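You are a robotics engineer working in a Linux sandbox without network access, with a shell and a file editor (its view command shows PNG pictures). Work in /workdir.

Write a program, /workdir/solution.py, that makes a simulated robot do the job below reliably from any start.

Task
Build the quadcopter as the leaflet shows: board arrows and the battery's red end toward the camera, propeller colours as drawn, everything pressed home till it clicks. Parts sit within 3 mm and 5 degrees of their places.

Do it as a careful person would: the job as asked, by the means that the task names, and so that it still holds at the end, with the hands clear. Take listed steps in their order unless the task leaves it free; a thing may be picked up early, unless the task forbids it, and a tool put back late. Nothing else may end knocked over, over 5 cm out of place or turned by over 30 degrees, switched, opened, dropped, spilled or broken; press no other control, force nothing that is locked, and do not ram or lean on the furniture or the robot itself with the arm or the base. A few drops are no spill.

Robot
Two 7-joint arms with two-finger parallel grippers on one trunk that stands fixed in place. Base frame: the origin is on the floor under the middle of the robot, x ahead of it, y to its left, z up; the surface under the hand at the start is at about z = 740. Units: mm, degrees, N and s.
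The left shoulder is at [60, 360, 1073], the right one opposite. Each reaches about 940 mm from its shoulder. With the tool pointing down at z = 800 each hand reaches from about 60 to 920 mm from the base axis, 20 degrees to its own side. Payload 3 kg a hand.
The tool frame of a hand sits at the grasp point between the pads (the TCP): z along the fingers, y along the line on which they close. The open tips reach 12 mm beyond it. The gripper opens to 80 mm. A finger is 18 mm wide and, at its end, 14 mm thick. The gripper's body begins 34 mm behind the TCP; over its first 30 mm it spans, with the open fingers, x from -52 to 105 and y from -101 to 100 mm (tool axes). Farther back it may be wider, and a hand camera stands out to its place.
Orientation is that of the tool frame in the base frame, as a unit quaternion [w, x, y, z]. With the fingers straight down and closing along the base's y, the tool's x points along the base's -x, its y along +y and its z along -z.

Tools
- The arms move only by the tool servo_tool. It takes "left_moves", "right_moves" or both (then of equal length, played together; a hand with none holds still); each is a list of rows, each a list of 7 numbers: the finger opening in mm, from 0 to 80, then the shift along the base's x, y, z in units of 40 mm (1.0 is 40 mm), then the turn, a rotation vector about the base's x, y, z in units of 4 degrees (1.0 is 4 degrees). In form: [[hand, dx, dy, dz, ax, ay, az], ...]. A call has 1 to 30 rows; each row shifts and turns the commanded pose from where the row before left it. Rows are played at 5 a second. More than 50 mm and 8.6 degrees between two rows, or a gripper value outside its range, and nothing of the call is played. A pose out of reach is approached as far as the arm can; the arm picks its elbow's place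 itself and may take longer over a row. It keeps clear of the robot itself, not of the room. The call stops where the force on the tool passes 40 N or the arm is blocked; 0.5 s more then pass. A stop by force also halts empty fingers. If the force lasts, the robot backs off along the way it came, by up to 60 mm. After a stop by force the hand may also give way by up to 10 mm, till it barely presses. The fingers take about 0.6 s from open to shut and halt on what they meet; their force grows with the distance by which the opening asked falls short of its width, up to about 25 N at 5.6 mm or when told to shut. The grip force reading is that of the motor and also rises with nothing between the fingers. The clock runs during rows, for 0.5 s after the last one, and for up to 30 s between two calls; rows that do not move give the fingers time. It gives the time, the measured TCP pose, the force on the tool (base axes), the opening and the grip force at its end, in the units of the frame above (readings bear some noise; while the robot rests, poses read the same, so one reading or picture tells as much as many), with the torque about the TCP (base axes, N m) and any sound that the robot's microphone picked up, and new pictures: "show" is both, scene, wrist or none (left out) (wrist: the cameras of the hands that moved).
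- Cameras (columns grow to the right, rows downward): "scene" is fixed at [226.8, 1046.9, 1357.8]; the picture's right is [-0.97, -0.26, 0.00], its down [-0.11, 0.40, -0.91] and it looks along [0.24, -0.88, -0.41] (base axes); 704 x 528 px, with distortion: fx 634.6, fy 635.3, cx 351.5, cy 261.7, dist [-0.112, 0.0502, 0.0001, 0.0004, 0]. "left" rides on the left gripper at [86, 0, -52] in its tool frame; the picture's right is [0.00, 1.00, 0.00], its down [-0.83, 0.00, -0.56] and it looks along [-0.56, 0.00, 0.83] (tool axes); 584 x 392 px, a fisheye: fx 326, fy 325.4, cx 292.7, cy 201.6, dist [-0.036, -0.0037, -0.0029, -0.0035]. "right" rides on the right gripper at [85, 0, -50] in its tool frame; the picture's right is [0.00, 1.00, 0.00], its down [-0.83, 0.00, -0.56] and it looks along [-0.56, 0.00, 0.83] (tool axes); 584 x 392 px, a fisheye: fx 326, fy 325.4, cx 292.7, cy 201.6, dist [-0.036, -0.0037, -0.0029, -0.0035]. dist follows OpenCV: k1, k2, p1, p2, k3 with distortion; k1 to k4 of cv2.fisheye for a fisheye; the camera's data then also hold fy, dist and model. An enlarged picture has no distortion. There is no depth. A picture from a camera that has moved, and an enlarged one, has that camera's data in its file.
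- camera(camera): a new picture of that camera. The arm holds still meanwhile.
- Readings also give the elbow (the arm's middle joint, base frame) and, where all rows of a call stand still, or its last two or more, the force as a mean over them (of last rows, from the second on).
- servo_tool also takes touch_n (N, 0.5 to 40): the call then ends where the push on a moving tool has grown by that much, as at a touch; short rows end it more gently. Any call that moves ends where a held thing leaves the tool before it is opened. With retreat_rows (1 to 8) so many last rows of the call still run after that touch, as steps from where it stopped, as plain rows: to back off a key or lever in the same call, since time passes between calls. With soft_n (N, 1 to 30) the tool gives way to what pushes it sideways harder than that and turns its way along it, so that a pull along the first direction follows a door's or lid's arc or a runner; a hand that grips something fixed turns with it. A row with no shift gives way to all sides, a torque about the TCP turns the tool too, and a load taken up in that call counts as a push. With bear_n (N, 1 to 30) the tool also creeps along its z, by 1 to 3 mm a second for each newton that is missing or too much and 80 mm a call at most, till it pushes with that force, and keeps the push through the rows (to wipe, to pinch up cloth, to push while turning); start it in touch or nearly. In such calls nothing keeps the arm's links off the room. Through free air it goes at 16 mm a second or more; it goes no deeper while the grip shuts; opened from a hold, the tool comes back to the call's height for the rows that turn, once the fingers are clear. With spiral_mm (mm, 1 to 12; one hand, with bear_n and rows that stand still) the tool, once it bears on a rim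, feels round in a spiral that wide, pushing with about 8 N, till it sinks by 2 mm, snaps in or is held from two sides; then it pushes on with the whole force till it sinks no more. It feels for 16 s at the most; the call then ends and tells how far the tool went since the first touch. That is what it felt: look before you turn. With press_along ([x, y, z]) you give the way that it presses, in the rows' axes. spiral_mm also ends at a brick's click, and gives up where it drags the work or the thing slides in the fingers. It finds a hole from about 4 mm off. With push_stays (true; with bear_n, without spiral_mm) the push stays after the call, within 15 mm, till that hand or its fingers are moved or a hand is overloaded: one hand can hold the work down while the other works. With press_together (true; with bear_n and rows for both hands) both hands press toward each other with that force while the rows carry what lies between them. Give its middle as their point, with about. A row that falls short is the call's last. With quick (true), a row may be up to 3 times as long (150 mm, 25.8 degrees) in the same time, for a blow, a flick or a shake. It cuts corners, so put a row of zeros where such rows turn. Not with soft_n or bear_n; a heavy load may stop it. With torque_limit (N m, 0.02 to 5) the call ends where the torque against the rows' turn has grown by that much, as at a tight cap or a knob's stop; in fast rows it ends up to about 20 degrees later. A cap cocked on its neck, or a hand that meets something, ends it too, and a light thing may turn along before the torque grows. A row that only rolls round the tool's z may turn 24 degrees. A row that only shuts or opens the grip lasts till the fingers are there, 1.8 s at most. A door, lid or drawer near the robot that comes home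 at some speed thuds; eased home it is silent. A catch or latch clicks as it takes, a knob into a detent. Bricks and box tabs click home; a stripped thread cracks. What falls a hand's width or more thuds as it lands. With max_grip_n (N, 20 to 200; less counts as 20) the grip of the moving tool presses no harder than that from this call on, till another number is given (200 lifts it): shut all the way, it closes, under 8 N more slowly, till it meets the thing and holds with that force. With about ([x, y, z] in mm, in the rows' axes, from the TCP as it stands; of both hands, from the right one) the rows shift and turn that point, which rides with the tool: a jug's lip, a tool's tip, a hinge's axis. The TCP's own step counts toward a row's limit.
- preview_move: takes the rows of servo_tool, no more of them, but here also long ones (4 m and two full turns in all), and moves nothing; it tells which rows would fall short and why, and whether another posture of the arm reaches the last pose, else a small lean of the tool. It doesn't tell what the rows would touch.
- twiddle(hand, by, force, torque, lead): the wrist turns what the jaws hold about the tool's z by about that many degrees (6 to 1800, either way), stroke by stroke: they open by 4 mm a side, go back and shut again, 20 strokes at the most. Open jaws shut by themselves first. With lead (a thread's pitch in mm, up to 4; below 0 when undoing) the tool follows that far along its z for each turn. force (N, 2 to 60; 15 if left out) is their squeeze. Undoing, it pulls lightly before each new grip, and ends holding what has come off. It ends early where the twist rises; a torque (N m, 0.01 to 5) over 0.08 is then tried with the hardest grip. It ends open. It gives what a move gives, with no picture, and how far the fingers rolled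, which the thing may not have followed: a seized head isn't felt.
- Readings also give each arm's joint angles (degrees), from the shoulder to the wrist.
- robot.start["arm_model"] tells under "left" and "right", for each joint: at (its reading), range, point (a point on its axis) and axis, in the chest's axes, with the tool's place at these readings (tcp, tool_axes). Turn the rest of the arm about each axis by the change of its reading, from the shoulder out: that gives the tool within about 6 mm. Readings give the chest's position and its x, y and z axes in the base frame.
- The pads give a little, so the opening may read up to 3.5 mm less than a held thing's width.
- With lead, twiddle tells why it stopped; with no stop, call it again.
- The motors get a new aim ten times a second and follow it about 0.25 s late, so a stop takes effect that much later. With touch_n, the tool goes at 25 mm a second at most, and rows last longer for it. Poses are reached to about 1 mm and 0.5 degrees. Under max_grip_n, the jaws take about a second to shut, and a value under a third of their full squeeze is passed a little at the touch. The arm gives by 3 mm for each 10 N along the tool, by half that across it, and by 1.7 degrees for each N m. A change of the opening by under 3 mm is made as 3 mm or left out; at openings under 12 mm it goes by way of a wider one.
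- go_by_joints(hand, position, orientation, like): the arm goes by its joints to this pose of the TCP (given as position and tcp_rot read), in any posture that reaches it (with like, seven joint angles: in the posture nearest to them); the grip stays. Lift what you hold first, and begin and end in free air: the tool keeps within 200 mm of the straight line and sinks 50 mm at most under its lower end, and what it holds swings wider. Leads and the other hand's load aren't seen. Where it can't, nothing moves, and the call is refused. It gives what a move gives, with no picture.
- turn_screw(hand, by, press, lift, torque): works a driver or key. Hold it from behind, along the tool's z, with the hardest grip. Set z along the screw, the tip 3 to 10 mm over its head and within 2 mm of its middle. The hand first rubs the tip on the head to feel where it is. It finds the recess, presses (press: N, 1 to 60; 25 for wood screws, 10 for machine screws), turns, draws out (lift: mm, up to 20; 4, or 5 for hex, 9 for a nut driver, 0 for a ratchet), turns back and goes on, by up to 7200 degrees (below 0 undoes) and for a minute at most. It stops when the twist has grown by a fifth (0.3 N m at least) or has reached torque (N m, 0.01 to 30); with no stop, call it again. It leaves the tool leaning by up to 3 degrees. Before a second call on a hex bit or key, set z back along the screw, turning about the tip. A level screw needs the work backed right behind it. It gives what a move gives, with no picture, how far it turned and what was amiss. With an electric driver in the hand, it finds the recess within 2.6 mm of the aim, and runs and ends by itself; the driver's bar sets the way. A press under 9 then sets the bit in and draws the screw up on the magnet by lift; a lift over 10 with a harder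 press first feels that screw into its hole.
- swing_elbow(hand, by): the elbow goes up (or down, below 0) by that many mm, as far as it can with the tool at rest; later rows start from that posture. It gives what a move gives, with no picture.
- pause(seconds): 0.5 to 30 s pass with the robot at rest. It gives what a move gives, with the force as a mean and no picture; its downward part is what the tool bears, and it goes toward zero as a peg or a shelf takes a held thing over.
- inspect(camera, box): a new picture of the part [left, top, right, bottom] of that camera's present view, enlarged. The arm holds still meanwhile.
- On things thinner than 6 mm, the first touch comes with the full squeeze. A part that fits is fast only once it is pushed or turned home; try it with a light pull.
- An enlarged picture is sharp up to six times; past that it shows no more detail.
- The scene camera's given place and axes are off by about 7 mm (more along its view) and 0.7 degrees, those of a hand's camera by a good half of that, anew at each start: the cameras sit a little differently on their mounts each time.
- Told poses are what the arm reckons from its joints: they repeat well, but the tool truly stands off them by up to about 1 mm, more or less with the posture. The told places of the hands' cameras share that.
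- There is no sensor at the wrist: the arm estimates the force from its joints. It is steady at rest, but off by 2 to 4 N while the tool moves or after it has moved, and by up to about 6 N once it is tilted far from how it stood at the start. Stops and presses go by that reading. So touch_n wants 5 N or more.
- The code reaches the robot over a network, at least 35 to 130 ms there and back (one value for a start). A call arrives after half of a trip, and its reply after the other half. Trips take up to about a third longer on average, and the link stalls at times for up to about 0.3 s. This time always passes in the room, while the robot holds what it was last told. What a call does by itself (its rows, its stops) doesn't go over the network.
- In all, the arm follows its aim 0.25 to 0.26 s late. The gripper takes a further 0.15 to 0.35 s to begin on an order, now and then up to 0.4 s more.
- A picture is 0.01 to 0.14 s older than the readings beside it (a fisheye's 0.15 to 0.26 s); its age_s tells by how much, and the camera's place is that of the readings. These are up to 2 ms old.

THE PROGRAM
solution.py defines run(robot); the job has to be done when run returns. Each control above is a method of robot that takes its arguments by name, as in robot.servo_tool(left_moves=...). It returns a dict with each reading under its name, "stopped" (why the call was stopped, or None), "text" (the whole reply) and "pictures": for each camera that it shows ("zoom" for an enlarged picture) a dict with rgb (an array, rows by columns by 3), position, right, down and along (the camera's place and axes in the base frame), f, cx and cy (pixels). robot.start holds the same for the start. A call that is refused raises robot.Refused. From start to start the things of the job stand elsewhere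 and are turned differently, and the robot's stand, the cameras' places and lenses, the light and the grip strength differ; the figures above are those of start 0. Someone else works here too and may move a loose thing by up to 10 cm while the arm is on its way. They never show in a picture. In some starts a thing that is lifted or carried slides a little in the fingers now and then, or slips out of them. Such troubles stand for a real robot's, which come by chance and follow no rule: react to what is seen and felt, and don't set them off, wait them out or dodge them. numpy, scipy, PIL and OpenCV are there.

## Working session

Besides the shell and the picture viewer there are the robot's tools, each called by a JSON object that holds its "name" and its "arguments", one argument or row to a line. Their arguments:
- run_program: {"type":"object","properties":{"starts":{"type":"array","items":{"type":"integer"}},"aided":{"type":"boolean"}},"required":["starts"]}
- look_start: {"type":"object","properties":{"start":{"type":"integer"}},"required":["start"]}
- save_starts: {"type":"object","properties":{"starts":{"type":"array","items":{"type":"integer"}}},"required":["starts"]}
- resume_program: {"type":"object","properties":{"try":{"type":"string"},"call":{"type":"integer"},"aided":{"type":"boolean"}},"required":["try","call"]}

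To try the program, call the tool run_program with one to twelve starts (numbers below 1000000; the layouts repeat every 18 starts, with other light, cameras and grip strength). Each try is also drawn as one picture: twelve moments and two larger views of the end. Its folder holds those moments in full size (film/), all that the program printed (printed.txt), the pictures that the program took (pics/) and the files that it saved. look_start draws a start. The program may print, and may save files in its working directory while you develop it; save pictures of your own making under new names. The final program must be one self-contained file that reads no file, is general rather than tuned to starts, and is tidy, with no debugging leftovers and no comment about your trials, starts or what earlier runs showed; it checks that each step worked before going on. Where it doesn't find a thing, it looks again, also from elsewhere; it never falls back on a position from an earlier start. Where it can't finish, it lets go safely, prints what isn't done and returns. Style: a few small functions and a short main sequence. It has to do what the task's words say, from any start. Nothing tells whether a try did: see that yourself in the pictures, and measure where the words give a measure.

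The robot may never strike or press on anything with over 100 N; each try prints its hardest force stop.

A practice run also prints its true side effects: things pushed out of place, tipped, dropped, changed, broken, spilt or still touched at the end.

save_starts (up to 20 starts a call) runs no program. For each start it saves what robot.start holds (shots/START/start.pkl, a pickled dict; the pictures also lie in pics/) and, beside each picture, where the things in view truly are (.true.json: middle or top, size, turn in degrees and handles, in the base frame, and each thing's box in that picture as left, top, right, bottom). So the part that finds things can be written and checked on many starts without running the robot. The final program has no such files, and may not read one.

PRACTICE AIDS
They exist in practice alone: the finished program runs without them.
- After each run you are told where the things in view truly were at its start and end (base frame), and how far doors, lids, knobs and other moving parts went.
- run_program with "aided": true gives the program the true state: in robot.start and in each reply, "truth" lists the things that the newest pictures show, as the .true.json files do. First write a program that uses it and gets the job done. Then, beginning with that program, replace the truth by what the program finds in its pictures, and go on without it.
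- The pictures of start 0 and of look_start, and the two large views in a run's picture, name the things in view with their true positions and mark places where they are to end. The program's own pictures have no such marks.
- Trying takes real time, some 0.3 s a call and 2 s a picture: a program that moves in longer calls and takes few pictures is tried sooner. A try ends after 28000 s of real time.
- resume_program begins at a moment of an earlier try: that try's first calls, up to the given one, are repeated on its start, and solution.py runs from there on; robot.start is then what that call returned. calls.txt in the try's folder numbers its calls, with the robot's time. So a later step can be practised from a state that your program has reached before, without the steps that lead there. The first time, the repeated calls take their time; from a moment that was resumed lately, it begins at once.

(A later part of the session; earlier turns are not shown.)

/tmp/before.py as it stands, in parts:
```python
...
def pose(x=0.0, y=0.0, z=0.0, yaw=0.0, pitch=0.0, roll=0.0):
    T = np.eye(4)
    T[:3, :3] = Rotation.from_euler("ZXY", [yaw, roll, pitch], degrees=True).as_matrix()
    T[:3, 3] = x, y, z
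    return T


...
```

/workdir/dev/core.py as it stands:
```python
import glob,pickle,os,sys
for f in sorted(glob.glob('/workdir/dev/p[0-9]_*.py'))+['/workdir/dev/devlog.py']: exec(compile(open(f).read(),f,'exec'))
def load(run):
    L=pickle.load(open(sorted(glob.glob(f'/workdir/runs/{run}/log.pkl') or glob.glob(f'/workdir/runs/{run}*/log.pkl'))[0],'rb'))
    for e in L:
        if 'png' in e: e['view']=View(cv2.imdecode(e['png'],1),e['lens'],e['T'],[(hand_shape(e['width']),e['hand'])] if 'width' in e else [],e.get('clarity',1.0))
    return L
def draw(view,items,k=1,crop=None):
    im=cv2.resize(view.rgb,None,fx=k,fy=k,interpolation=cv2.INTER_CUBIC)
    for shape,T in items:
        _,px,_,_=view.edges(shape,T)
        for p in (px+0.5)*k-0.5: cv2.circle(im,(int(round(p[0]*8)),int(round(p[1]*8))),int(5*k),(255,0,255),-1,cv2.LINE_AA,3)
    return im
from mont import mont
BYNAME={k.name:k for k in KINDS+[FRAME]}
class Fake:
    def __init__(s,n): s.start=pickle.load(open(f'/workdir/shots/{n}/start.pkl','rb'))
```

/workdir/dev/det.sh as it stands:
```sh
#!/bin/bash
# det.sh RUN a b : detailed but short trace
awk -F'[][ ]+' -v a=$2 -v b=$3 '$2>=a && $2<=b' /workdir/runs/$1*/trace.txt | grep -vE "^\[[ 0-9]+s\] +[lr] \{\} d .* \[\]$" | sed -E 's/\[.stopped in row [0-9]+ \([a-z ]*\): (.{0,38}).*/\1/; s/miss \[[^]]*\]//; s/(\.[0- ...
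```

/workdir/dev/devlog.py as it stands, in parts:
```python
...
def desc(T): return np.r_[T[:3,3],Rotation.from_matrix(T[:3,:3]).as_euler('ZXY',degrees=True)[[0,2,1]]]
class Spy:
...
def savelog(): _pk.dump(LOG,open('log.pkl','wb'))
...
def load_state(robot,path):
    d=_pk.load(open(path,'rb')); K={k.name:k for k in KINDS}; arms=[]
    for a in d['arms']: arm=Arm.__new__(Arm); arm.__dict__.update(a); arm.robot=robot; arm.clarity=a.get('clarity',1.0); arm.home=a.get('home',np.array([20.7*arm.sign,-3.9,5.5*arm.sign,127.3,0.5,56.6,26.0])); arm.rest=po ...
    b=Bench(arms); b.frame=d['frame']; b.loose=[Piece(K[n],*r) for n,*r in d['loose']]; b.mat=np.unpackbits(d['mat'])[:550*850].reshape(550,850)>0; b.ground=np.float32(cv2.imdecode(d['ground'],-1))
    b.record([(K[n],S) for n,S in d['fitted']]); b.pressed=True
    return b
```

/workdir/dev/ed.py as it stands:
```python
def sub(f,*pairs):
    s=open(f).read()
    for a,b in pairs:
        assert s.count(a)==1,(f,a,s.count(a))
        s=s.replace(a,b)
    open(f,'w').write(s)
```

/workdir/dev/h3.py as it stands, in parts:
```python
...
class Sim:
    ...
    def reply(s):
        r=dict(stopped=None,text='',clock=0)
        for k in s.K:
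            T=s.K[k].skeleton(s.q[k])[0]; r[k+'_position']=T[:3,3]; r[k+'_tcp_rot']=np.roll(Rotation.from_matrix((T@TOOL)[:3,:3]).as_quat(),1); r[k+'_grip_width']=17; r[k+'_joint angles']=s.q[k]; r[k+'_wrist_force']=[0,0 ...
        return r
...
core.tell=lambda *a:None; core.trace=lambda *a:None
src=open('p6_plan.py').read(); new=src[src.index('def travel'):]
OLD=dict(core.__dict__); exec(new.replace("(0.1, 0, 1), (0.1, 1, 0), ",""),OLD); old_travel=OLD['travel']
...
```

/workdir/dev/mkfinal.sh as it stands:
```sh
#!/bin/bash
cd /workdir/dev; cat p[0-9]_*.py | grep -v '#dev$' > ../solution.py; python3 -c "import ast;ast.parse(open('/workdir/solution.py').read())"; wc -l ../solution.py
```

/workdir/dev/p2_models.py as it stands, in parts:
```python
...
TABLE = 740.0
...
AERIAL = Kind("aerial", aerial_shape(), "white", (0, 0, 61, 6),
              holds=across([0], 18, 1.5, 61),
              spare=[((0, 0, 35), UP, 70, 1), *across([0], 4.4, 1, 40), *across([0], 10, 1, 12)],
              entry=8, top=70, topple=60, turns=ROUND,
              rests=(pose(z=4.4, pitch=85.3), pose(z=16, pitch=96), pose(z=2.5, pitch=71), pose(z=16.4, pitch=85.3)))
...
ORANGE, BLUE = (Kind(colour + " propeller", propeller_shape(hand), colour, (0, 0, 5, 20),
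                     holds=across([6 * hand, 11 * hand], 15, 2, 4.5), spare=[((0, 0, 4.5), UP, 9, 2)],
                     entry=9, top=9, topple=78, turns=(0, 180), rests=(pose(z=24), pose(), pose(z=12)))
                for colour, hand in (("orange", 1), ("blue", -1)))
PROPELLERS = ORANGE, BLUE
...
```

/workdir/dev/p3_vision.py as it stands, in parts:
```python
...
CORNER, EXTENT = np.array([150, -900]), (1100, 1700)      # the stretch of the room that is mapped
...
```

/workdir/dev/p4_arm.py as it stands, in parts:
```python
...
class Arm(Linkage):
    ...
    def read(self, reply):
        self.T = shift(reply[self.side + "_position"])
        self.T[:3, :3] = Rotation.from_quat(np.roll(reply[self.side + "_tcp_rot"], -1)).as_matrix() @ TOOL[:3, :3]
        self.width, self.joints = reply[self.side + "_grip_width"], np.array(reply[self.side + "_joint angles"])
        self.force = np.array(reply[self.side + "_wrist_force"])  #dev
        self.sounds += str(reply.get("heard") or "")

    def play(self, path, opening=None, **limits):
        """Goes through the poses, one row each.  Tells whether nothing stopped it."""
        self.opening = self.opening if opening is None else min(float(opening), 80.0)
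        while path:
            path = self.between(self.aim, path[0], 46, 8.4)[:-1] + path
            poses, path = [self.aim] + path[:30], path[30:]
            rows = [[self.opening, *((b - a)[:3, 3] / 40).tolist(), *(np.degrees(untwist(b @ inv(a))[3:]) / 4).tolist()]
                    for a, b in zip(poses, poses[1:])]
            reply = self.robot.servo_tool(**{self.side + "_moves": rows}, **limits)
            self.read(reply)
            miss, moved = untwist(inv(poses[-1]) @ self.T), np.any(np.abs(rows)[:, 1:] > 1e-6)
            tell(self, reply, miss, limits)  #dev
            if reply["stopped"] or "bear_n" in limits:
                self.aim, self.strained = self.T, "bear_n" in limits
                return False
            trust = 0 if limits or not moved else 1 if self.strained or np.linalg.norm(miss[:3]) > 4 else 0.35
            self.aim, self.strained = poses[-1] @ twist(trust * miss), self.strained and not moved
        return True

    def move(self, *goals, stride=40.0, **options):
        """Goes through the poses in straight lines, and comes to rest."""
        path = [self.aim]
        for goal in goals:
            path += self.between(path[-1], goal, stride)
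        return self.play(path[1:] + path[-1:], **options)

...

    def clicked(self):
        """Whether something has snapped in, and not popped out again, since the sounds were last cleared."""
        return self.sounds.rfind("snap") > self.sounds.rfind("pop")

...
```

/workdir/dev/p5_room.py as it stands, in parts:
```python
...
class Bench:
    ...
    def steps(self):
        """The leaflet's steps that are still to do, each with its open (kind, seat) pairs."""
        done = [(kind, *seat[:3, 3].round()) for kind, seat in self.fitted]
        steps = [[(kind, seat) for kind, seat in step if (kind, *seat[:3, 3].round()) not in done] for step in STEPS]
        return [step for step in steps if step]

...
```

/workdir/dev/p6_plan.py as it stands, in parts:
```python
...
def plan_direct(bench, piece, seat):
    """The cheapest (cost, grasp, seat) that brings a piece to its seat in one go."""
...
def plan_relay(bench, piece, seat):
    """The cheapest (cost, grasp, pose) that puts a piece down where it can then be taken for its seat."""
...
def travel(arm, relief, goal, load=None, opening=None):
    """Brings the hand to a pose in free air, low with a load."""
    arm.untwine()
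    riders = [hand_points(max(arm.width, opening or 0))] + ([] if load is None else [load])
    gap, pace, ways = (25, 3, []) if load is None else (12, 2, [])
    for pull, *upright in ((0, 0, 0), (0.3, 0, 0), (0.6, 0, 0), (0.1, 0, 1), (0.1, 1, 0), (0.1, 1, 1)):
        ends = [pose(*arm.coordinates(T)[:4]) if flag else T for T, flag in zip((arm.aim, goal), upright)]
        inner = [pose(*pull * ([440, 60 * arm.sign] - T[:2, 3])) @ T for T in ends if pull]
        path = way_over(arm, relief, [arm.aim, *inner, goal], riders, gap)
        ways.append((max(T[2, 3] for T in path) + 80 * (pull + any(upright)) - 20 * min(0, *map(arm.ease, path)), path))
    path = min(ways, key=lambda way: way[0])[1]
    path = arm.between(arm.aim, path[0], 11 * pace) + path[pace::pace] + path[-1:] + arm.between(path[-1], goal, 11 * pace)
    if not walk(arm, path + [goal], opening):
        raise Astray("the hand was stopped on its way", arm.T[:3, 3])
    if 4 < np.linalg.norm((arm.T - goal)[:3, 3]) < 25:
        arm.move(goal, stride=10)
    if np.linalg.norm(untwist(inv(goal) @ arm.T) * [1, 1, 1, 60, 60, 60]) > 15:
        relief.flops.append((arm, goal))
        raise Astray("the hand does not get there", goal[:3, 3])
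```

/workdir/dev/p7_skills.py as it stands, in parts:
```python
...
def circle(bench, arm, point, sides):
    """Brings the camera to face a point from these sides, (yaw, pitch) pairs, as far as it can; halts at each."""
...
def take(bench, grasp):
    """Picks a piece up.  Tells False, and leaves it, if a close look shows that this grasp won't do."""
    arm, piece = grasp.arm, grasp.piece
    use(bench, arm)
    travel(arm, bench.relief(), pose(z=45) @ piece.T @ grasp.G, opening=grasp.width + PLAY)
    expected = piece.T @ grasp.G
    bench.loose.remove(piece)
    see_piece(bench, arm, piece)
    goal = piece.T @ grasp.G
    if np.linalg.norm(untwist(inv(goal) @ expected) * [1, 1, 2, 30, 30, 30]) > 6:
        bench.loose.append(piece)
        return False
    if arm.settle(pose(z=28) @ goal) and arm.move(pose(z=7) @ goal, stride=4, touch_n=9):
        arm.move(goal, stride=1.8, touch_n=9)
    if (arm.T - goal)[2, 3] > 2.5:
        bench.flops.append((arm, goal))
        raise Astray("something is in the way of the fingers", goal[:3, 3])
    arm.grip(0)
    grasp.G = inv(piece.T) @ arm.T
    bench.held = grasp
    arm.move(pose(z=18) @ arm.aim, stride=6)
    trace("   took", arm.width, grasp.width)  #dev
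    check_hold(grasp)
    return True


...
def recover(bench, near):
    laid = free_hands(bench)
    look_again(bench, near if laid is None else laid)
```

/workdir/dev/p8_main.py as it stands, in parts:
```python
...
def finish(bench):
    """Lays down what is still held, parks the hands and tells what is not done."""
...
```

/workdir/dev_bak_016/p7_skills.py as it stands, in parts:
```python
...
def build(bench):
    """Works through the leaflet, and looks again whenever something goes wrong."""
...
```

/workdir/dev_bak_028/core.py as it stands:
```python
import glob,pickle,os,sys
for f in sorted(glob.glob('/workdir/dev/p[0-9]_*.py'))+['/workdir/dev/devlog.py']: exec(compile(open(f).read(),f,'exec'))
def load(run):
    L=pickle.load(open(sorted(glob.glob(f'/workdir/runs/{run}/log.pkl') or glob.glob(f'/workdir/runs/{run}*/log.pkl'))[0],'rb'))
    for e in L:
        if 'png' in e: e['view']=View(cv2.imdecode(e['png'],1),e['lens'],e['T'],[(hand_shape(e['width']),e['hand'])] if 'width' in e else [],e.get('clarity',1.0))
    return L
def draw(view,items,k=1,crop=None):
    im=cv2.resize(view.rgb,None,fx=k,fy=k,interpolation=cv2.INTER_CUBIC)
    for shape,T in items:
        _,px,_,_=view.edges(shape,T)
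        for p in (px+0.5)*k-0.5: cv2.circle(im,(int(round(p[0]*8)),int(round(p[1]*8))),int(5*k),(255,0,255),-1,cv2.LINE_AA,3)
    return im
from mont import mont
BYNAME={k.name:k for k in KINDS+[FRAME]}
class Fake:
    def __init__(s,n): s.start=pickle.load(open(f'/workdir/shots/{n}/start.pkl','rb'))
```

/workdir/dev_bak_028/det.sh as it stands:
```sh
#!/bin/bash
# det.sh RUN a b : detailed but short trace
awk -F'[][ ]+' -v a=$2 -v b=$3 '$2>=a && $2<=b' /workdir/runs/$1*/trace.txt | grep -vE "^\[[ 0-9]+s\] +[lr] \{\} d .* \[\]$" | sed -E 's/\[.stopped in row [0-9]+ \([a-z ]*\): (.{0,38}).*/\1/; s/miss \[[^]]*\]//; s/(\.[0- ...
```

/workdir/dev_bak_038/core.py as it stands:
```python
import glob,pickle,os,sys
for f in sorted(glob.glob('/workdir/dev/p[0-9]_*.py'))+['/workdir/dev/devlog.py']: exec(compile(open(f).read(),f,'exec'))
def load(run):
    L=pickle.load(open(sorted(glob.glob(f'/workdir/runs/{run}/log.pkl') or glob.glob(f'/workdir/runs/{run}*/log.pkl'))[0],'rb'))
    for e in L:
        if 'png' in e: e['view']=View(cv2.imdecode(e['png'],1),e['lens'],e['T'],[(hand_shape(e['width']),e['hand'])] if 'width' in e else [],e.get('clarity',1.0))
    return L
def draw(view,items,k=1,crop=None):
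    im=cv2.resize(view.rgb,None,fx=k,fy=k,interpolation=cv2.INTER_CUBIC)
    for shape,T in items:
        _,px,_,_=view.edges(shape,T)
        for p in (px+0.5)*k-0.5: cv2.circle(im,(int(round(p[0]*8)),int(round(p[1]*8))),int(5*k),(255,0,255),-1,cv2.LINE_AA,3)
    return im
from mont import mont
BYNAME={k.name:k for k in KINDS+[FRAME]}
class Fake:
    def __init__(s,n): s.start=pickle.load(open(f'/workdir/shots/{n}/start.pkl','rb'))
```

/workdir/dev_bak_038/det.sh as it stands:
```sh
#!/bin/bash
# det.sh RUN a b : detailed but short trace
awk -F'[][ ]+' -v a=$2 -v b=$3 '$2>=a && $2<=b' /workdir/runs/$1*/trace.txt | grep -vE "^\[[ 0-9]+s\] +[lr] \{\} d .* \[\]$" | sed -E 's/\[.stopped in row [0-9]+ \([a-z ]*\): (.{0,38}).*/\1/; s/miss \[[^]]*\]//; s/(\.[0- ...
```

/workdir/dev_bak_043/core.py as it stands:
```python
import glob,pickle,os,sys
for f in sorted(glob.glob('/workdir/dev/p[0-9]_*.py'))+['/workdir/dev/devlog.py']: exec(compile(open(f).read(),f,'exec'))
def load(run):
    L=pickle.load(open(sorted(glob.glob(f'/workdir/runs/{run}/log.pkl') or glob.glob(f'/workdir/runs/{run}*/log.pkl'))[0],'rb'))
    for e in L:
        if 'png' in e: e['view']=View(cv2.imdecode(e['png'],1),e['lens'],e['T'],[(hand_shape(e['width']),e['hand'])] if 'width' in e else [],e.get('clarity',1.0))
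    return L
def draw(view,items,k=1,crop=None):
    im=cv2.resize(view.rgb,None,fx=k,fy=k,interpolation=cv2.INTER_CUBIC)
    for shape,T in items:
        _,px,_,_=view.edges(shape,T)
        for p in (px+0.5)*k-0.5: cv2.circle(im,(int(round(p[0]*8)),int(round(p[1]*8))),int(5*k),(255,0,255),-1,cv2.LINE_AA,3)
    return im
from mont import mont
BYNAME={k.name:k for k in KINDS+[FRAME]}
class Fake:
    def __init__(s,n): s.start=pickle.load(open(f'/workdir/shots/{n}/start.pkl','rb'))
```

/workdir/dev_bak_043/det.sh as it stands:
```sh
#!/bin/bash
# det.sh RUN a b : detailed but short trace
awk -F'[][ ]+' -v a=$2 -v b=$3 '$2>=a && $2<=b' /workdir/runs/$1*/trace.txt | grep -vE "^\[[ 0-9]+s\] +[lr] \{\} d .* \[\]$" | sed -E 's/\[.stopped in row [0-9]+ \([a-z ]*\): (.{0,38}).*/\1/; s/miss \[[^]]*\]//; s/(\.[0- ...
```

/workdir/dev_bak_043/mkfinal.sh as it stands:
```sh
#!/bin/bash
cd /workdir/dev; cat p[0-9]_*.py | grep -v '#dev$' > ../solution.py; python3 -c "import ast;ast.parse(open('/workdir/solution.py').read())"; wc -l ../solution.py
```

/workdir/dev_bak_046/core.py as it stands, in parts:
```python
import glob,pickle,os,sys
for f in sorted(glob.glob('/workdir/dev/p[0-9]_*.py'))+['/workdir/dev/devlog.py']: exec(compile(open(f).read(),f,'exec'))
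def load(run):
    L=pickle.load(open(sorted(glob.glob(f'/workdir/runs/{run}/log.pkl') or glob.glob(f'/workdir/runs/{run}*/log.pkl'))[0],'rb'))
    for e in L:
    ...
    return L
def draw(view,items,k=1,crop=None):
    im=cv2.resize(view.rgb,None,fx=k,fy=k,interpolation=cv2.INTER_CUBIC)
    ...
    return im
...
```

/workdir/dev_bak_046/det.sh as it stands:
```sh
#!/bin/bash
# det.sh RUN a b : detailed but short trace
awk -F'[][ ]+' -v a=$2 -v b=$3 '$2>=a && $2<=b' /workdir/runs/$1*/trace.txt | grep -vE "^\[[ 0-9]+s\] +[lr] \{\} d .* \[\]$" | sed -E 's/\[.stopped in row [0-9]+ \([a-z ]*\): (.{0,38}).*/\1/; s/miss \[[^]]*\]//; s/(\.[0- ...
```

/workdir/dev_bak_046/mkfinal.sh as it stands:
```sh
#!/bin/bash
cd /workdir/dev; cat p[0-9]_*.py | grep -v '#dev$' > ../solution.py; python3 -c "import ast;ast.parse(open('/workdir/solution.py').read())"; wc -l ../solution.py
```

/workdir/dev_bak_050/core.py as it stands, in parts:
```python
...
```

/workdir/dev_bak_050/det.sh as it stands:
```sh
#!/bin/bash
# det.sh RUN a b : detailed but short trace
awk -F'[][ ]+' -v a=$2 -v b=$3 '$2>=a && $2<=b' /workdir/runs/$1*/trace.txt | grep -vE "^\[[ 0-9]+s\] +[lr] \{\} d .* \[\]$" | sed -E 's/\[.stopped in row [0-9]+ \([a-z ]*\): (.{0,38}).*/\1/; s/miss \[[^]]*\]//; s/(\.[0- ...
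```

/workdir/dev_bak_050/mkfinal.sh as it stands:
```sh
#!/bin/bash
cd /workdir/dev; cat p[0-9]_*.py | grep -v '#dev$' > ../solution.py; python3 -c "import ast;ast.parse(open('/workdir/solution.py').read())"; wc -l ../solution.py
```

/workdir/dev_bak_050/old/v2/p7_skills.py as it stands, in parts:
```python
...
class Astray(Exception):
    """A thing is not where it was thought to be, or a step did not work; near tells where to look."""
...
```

```bash
cd /workdir/dev; ls ../runs/052_start2012/pics | tail -3; cat sheet.py; sed -n 76,135p p2_models.py; sed -n 289,305p p3_vision.py
```

```text
746_zoom.png
756_zoom.json
756_zoom.png
import sys,glob,cv2,numpy as np
run,a,b,cols,size=sys.argv[1],*map(int,sys.argv[2:6])
T=[]
for f in sorted(glob.glob(f'/workdir/runs/{run}/pics/*.png'),key=lambda f:int(f.split('/')[-1].split('_')[0])):
    n=int(f.split('/')[-1].split('_')[0])
    if a<=n<=b:
        im=cv2.imread(f); k=size/max(im.shape[:2]); im=cv2.resize(im,None,fx=k,fy=k,interpolation=cv2.INTER_AREA)
        t=np.zeros((size,size,3),np.uint8); t[:im.shape[0],:im.shape[1]]=im[:size,:size]; cv2.putText(t,f.split('/')[-1][:-4],(3,14),0,0.45,(0,255,255),1); T.append(t)
T+=[T[0]*0]*(-len(T)%cols)
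cv2.imwrite('/workdir/pics/v.png',np.vstack([np.hstack(T[i:i+cols]) for i in range(0,len(T),cols)]))

@dataclass(eq=False)
class Kind:
    """A kind of part: how it is told, held and put in."""
    name: str
    shape: Shape
    colour: str
    patch: tuple                            # middle and size of what has that colour
    holds: list = ()                        # point, line of closing, width, least height of the finger tips
    spare: list = ()                        # more holds, good only for moving it on the table
    entry: float = 0                        # how far over its seat it first meets something
    top: float = 0                          # where it is pressed home
    topple: float = 0                       # the lean from which it falls back into its usual way of lying
    turns: tuple = (0,)                     # the yaws that look alike
    rests: tuple = (pose(), pose(z=12))     # how it may lie on the table or a peg board, the usual way first
    light: tuple = ()                       # points on top that are lighter than those at the other end

    def lean(self, T):
        """How far a pose is tipped from the usual way of lying."""
        return abs(angle(T[2, :3], UP) - angle(self.rests[0][2, :3], UP))


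def across(yaws, width, tip, z, x=0):
    return [((x, 0, z), pose(yaw=yaw)[:3, 1], width, tip) for yaw in yaws]


ROUND = range(0, 360, 20)
FRAME = Kind("frame", frame_shape(), "white", (0, 0, DECK, 30))
LADEN = replace(FRAME, colour="yellow", patch=(-45.5, 0, DECK + 18, 13))      # the frame, told by the battery in it
GREEN, PURPLE = (Kind(colour + " board", board_shape(), colour, (0, 0, 6, 11),
                      holds=across([0], 38, tip, 5), spare=across([90], 38, 1.2, 5), entry=entry, top=8.8, topple=70,
                      light=((1.3, 3.4, 8.3), (1.3, -3.4, 8.3)))
                 for colour, tip, entry in (("green", 3.4, 25), ("purple", 1.5, 15)))
CAMERA = Kind("camera", camera_shape(), "black", (3, 0, 15, 7),
              holds=across([0], 19, 6.8, 11), spare=across([90], 27, 3, 12, 5.5), entry=5, top=22, topple=22)
BATTERY = Kind("battery", battery_shape(), "yellow", (-6, 0, 18, 13),
               holds=across([0], 26, 7.8, 10.5), spare=across([90], 70, 3, 10.5), entry=6, top=21, topple=35,
               light=((-30, 8, 21), (-30, 0, 21), (-30, -8, 21)))
CANOPY = Kind("canopy", canopy_shape(), "red", (0, 0, 22, 20),
              holds=across([0], 51, 7.8, 14), spare=across([90], 57, 5, 14), entry=25, top=31, topple=35, turns=(0, 180))
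MOTOR = Kind("motor", motor_shape(), "red", (0, 0, 15, 9),
             holds=across(range(0, 180, 20), 28, 7.8, 10), entry=6, top=20, topple=42, turns=ROUND)
AERIAL = Kind("aerial", aerial_shape(), "white", (0, 0, 61, 6),
              holds=across([0], 18, 1.5, 61),
              spare=[((0, 0, 35), UP, 70, 1), *across([0], 4.4, 1, 40), *across([0], 10, 1, 12)],
              entry=8, top=70, topple=60, turns=ROUND,
              rests=(pose(z=4.4, pitch=85.3), pose(z=16, pitch=96), pose(z=2.5, pitch=71), pose(z=16.4, pitch=85.3)))
# A propeller is held a little turned, so that the raised edges of its blades stay clear of the pads.
ORANGE, BLUE = (Kind(colour + " propeller", propeller_shape(hand), colour, (0, 0, 5, 20),
                     holds=across([6 * hand, 11 * hand], 15, 2, 4.5), spare=[((0, 0, 4.5), UP, 9, 2)],
                     entry=9, top=9, topple=78, turns=(0, 180), rests=(pose(z=24), pose(), pose(z=12)))
                for colour, hand in (("orange", 1), ("blue", -1)))
PROPELLERS = ORANGE, BLUE
KINDS = [BATTERY, CANOPY, MOTOR, GREEN, PURPLE, ORANGE, BLUE, AERIAL, CAMERA]

# The leaflet: each step lists (kind, seat on the frame).
STEPS = [[(GREEN, pose(30, 0, DECK))], [(PURPLE, pose(30, 0, DECK + 10))], [(CAMERA, pose(76, 0, DECK))],
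         [(BATTERY, pose(-39.5, 0, DECK))], [(CANOPY, pose(30, 0, DECK))],
         [(MOTOR, pose(x, y, DECK)) for x, y in CUPS], [(AERIAL, pose(-91, 0, 18))],
         [(kind, pose(x, y, DECK + 20.6)) for kind, (x, y) in zip(PROPELLERS * 2, CUPS)]]
def read_ground(charts):
    """From all charts: the bare mat, the heights of the peg boards and of what stands round the mat (leaflets
    lean back, all else is upright), and the y values taken up by a wall."""
    mat = stretches(np.any([chart.mask("mat") for chart in charts], 0), 16)
    rim = max(cv2.findContours(np.uint8(mat), cv2.RETR_EXTERNAL, cv2.CHAIN_APPROX_SIMPLE)[0], key=cv2.contourArea)
    inner = cv2.fillConvexPoly(np.zeros(mat.shape, np.uint8), np.int32(cv2.boxPoints(cv2.minAreaRect(rim))), 1) > 0
    table = [stretches(cv2.medianBlur(np.uint8(chart.mask("mat") | chart.mask("wood") | chart.mask("slate")), 7), 44)
             for chart in charts]
    shown = np.any([chart.shown for chart in charts], 0)
    boards = inner & ~mat & (cv2.dilate(np.uint8(stretches(inner & ~mat, 76)), np.ones((17, 17))) > 0)
    upright = stretches(shown & np.all([chart.mask("navy") | ~chart.shown for chart in charts], 0), 50)
    labels = cv2.connectedComponents(np.uint8(stretches(~np.any(table, 0) & ~mat & ~boards & (CELLS[..., 0] > 520), 110)))[1]
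    leaning = np.isin(labels, labels[-1]) & (labels > 0)
    wall = leaning[190:330].all(0)
    heights = 2.75 * np.cumsum(leaning, 0) + 12 * (leaning | boards) + 320 * (upright | wall)
    heights = cv2.resize(np.float32(np.minimum(heights, 320)), EXTENT[::-1], interpolation=cv2.INTER_NEAREST)
    return mat, TABLE + heights, CELLS[0, wall, 1]
```

```bash
cd /workdir/dev; ls ../runs/052_start2012/pics | grep png | awk -F_ '$1>=500 && $1<=560' | tr '\n' ' '; python3 - <<'E'
from core import *
L=load('052_start2012'); E=[e for e in L if 480<=e['n']<=502 and 'blue' in e['tag']]
ims=[]
for e in E[:6]:
    im=draw(e['view'],[(BLUE.shape,e['fit'])]); k=420/max(im.shape[:2]); im=cv2.resize(im,None,fx=k,fy=k); t=np.zeros((420,420,3),np.uint8); t[:im.shape[0],:im.shape[1]]=im[:420,:420]; ims.append(t)
cv2.imwrite('/workdir/pics/v.png',np.vstack([np.hstack(ims[:3]),np.hstack(ims[3:6])])[...,::-1])
E
```

```text
501_zoom.png 504_zoom.png 505_zoom.png 507_zoom.png 515_zoom.png 519_zoom.png 530_zoom.png 531_right.png 532_zoom.png 534_zoom.png 536_zoom.png 539_zoom.png 545_zoom.png 546_right.png 547_zoom.png 549_zoom.png 551_zoom.png 553_zoom.png 
```

View /workdir/pics/v.png

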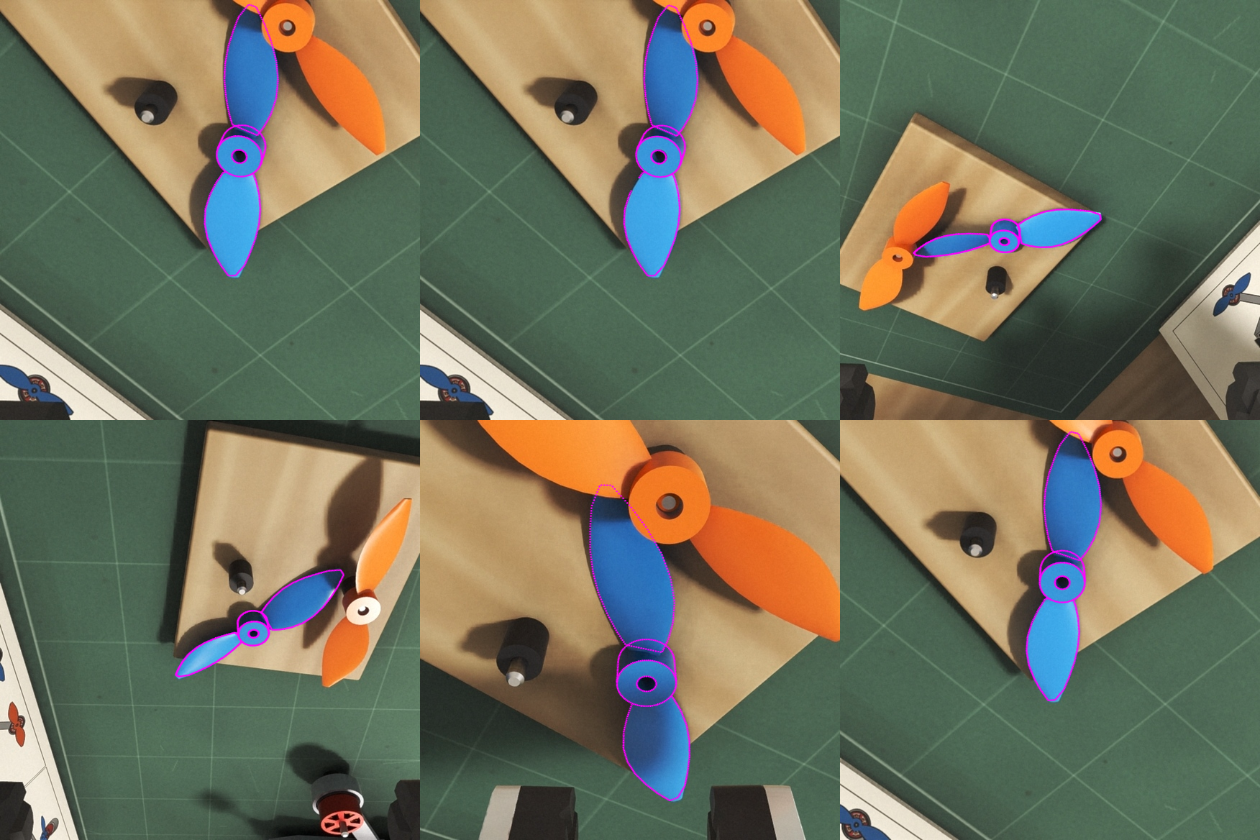

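```bash
cd /workdir/dev; python3 - <<'E'
from ed import sub
sub('p5_room.py',('''    def clicked(self):
        return any(arm.clicked() for arm in self.arms)
''','''    def add_peg(self, foot):
        """Notes the peg that is left standing where a propeller sat."""
        cv2.circle(self.ground, np.int32(np.round(foot[:2] - CORNER))[::-1].tolist(), 4, float(foot[2]) + 9, -1)

    def clicked(self):
        return any(arm.clicked() for arm in self.arms)
'''))
sub('p7_skills.py',('''    arm.move(pose(z=18) @ arm.aim, stride=6)
''','''    arm.move(pose(z=18) @ arm.aim, stride=6)
    if piece.kind in PROPELLERS and piece.rests is None and piece.T[2, 3] > TABLE + 20:
        bench.add_peg(piece.T[:3, 3])
'''))
sub('p4_arm.py',('''        self.sounds += str(reply.get("heard") or "")
''','''        self.sounds, self.stop = self.sounds + str(reply.get("heard") or ""), reply.get("stopped")
'''),('if reply["stopped"] or "bear_n" in limits:','if self.stop or "bear_n" in limits:'))
sub('p6_plan.py',('Astray("the hand was stopped on its way", ','Astray(f"the hand was stopped on its way ({arm.stop})", '))
E
cat > h7.py <<'E'
from core import *
import time
for st,peg in (('486',1),('636',1),('466',1)):
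  for use_peg in (0,1):
    b=load_state(None,f'/workdir/runs/052_start2012/state_{st}.pkl')
    if use_peg: b.add_peg(np.array([765.6,-323.9,764]))
    piece=min((p for p in b.loose if p.kind is BLUE),key=lambda p:p.T[1,3]); seat=next(s for k,s in b.steps()[0] if k is BLUE)
    cost,grasp,seat=plan_direct(b,piece,seat); r=plan_relay(b,piece,seat); print(st,use_peg,b.ground.dtype,round(min(cost,999)),grasp and desc(piece.T@grasp.G),round(min(r[0],999)),r[1] and desc(piece.T@r[1].G))
E
python3 h7.py; grep -h "left the tool" ../runs/052_start2012/trace.txt | cut -c1-400
cat > e15.py <<'E'


class Enough(BaseException): pass
def run(robot):
    global advance
    robot=Spy(robot); robot.n=410
    b=load_state(robot,'/workdir/runs/052_start2014/state_385.pkl'); arm=b.arms[0]; arm.read(robot.start); arm.aim=arm.T; arm.opening=0
    piece=next(p for p in b.loose if p.kind is AERIAL); cost,grasp,seat=plan_direct(b,piece,b.steps()[0][0][1]); b.loose.remove(piece); b.held=grasp
    first=advance
    def advance(bench):
        if len(bench.fitted)>=11: raise Enough()
        first(bench)
    try:
        recover(b,arm.T[:2,3])
        with suppress(Enough): build(b)
        finish(b)
    finally: savelog()
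E
./mk.sh e15.py
```

```text
486 0 float32 16 [ 756.26 -294.11  766.31   31.19    0.      0.4 ] 36 [ 756.26 -294.11  766.31   31.19    0.      0.4 ]
486 1 float32 999 None 48 [ 756.26 -294.11  766.3    50.19   -0.16    0.35]
636 0 float32 43 [ 756.96 -294.34  766.25   31.13    0.      0.03] 33 [ 756.96 -294.34  766.25   31.13    0.      0.03]
636 1 float32 999 None 75 [ 756.96 -294.35  766.25   50.13   -0.01    0.03]
466 0 float32 16 [ 765.65 -323.97  778.12   74.37   -0.     -0.04] 36 [ 765.65 -323.97  778.12   74.37   -0.     -0.04]
466 1 float32 28 [ 765.65 -323.97  778.12   74.37   -0.     -0.04] 48 [ 765.65 -323.97  778.12   74.37   -0.     -0.04]
[477   767s]     r {} d  miss [-251.41  212.71  -17.85] F [1.5 0.9 0. ] w 0.0 ['stopped in row 5 (right hand): the held thing left the tool; the commanded pose is now the measured one']
```

{"name": "resume_program", "arguments": {
  "try": "052_start2014",
  "call": 410
}}

```text
start 2014: the program ran to its end; ended at 775 s after 90 calls; force stops 0; side effects: none; picture: runs/056_start2014/film.png
truly, at the start (base frame, mm): quadcopter frame middle [682.0, 68.0, 760.0], turned -80.0 degrees; green motor board middle [757.0, -278.0, 745.0], turned 124.0 degrees; purple flight board middle [434.0, 178.0, 745.0], turned 102.0 degrees; black camera middle [498.0, 1.0, 751.0], turned -141.0 degrees; yellow flight battery middle [702.0, 372.0, 750.0], turned 63.0 degrees; red canopy middle [457.0, -183.0, 755.0], turned 122.0 degrees; white aerial middle [497.0, 137.0, 747.0], turned 3.0 degrees; quadcopter motor middle [455.0, 240.0, 754.0], turned 30.0 degrees; quadcopter motor middle [565.0, 263.0, 754.0], turned 157.0 degrees; quadcopter motor middle [539.0, 192.0, 754.0], turned -177.0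 degrees; quadcopter motor middle [436.0, 25.0, 754.0], turned 157.0 degrees; orange propeller middle [611.0, -140.0, 768.0], turned -80.0 degrees; orange propeller middle [492.0, 377.0, 768.0], turned -99.0 degrees; blue propeller middle [665.0, -134.0, 768.0], turned -81.0 degrees; blue propeller middle [547.0, 373.0, 768.0], turned -96.0 degrees; long peg board middle [547.0, 373.0, 755.0], turned -94.0 degrees
truly, at the end (base frame, mm): quadcopter frame middle [680.0, 64.0, 760.0], turned -80.0 degrees; purple flight board middle [686.0, 31.0, 771.0], turned -80.0 degrees; black camera middle [695.0, -20.0, 767.0], turned -80.0 degrees; yellow flight battery middle [674.0, 99.0, 767.0], turned -80.0 degrees; red canopy middle [686.0, 31.0, 772.0], turned -80.0 degrees; white aerial middle [665.0, 150.0, 793.0], turned 135.0 degrees; quadcopter motor middle [774.0, 1.0, 771.0], turned 153.0 degrees; quadcopter motor middle [587.0, 121.0, 771.0], turned 157.0 degrees; quadcopter motor middle [749.0, 148.0, 771.0], turned -119.0 degrees; quadcopter motor middle [613.0, -27.0, 771.0], turned 149.0 degrees; orange propeller middle [611.0, -140.0, 768.0], turned -80.0 degrees; orange propeller middle [492.0, 377.0, 768.0], turned -99.0 degrees; blue propeller middle [613.0, -27.0, 781.0], turned -80.0 degrees; blue propeller middle [547.0, 373.0, 768.0], turned -96.0 degrees; long peg board middle [547.0, 373.0, 755.0], turned -94.0 degrees; blue receiver box middle [549.0, 521.0, 748.0], turned 8.0 degrees
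Not done: orange propeller not fitted, orange propeller not fitted, blue propeller not fitted
```

```bash
cd /workdir/dev; ./det.sh 056_start2014 400 470 | grep -vE "frame 0|\{'touch|bear_n" | head -50
```

```text
[411] UNTWINE left [641.7 157.6 875.3 -73.3 -47.6 0.9] [-28.8 58. 44. 87.3 -161. -33.2 85.6]
[412] swing refused [500. 200. 960. -0. 0. 0.] [-9.6 -5.4 0.9 137.1 0.1 48.3 -8.7]
[412] swing refused [743.7 267.6 963.5 -29.0 -35.7 22.7] [-19.2 26.3 22.4 112.2 -80.4 7.5 38.4]
[413] swing left [-22.0 35.8 28.9 104.7 -104.6 -4.6 52.5] [-23.1 36.1 30.2 104.9 -104.9 -3.9 52.5] [-0.4 -0.7 0.2]
[414] swing left [-9.6 -5.4 0.9 137.1 0.1 48.3 -8.7] [-8.9 -4.7 29.1 141.6 3.2 42.7 17.9] [-0.4 -0.2 0.2]
[417] load aerial 0.9 [-0.9 -0.0 0.8 0.1 0.8 -0.1]
[424] spot aerial 0.8 [563.4 71.4 744.8 -160.8 85.1 0.1 ]
[424] == aerial 113 left [504.1 50.8 756.8 -160.8 40. 0.1 ] [663.3 155.0 821.7 -60.5 -45.1 -0.0]
[426] piece aerial 0.8 [0.3 -0.3 0.2 -0.2 0.2 -0.1]
[431] took 16.7 18.0
[432] walk left 29 12 8 [619.0 125.0 837.3 -88.9 -20.8 0.0] [-23.7 38.4 43. 120. -10.8 25.2 -67.9] [21.4 28.4 -0.6 117.9 39.7 31.6 -101.8]
[433] swing left [-16.5 34.7 36.4 120.2 0.8 24.9 -75.9] [-16.9 35. 36.8 120.2 0.1 24.7 -75.5] [0.1 -0.2 0. ]
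[434] swing left [-7.1 31.5 27.6 119.9 13.5 25.6 -84.6] [-8.1 31.8 28.6 120. 12.4 25.3 -83.9] [-0.2 -0.1 0.4]
[435] swing left [5.5 29.2 15.3 119.1 26.8 27.8 -93.6] [5.1 29.3 15.8 119.1 26.2 27.8 -93.3] [-0.1 0.3 0.1]
[436] swing left [21.4 28.4 -0.6 117.9 39.7 31.6 -101.8] [19.7 28.5 1.1 117.9 38.3 31.2 -101.1] [-0.4 -0.1 -0.1]
[438] load aerial 0.7 [0.2 0.7 0.5 0.1 0.9 0.4]
[443] load aerial 0.8 [-0.0 -0.1 0.0 0.1 0.0 -0.1]
[455] seat aerial 0.9 [0.1 -0.2 1.1 0.6 -0.0 0.1]
[455] press left 15 [667.4 151.0 840.5 -65.4 0. 0. ]
[463] result aerial clicked True 0 0
[463] == blue propeller 13 right [665.6 -133.5 778.2 88.0 -0. -0.0] [613.2 -26.7 791.2 88.3 -0.0 -0.0]
[466] piece blue propeller 1.0 [1.0 -0.2 0.0 0.5 -0.1 -0.0]
```

```bash
cd /workdir/dev; ./mkfinal.sh; awk 'length>125' ../solution.py | head; grep -n "trace(\|note(\|DEBUG\|#dev\|save_state\|\.ref\b\|tell(" ../solution.py | head; mkdir -p /workdir/dev_bak_057; cp p*.py /workdir/dev_bak_057/; cp ../solution.py /workdir/dev_bak_057/final_057.py; diff /workdir/dev_bak_051/final_051.py ../solution.py | grep -c '^[<>]'
```

```text
1727 ../solution.py
53
```

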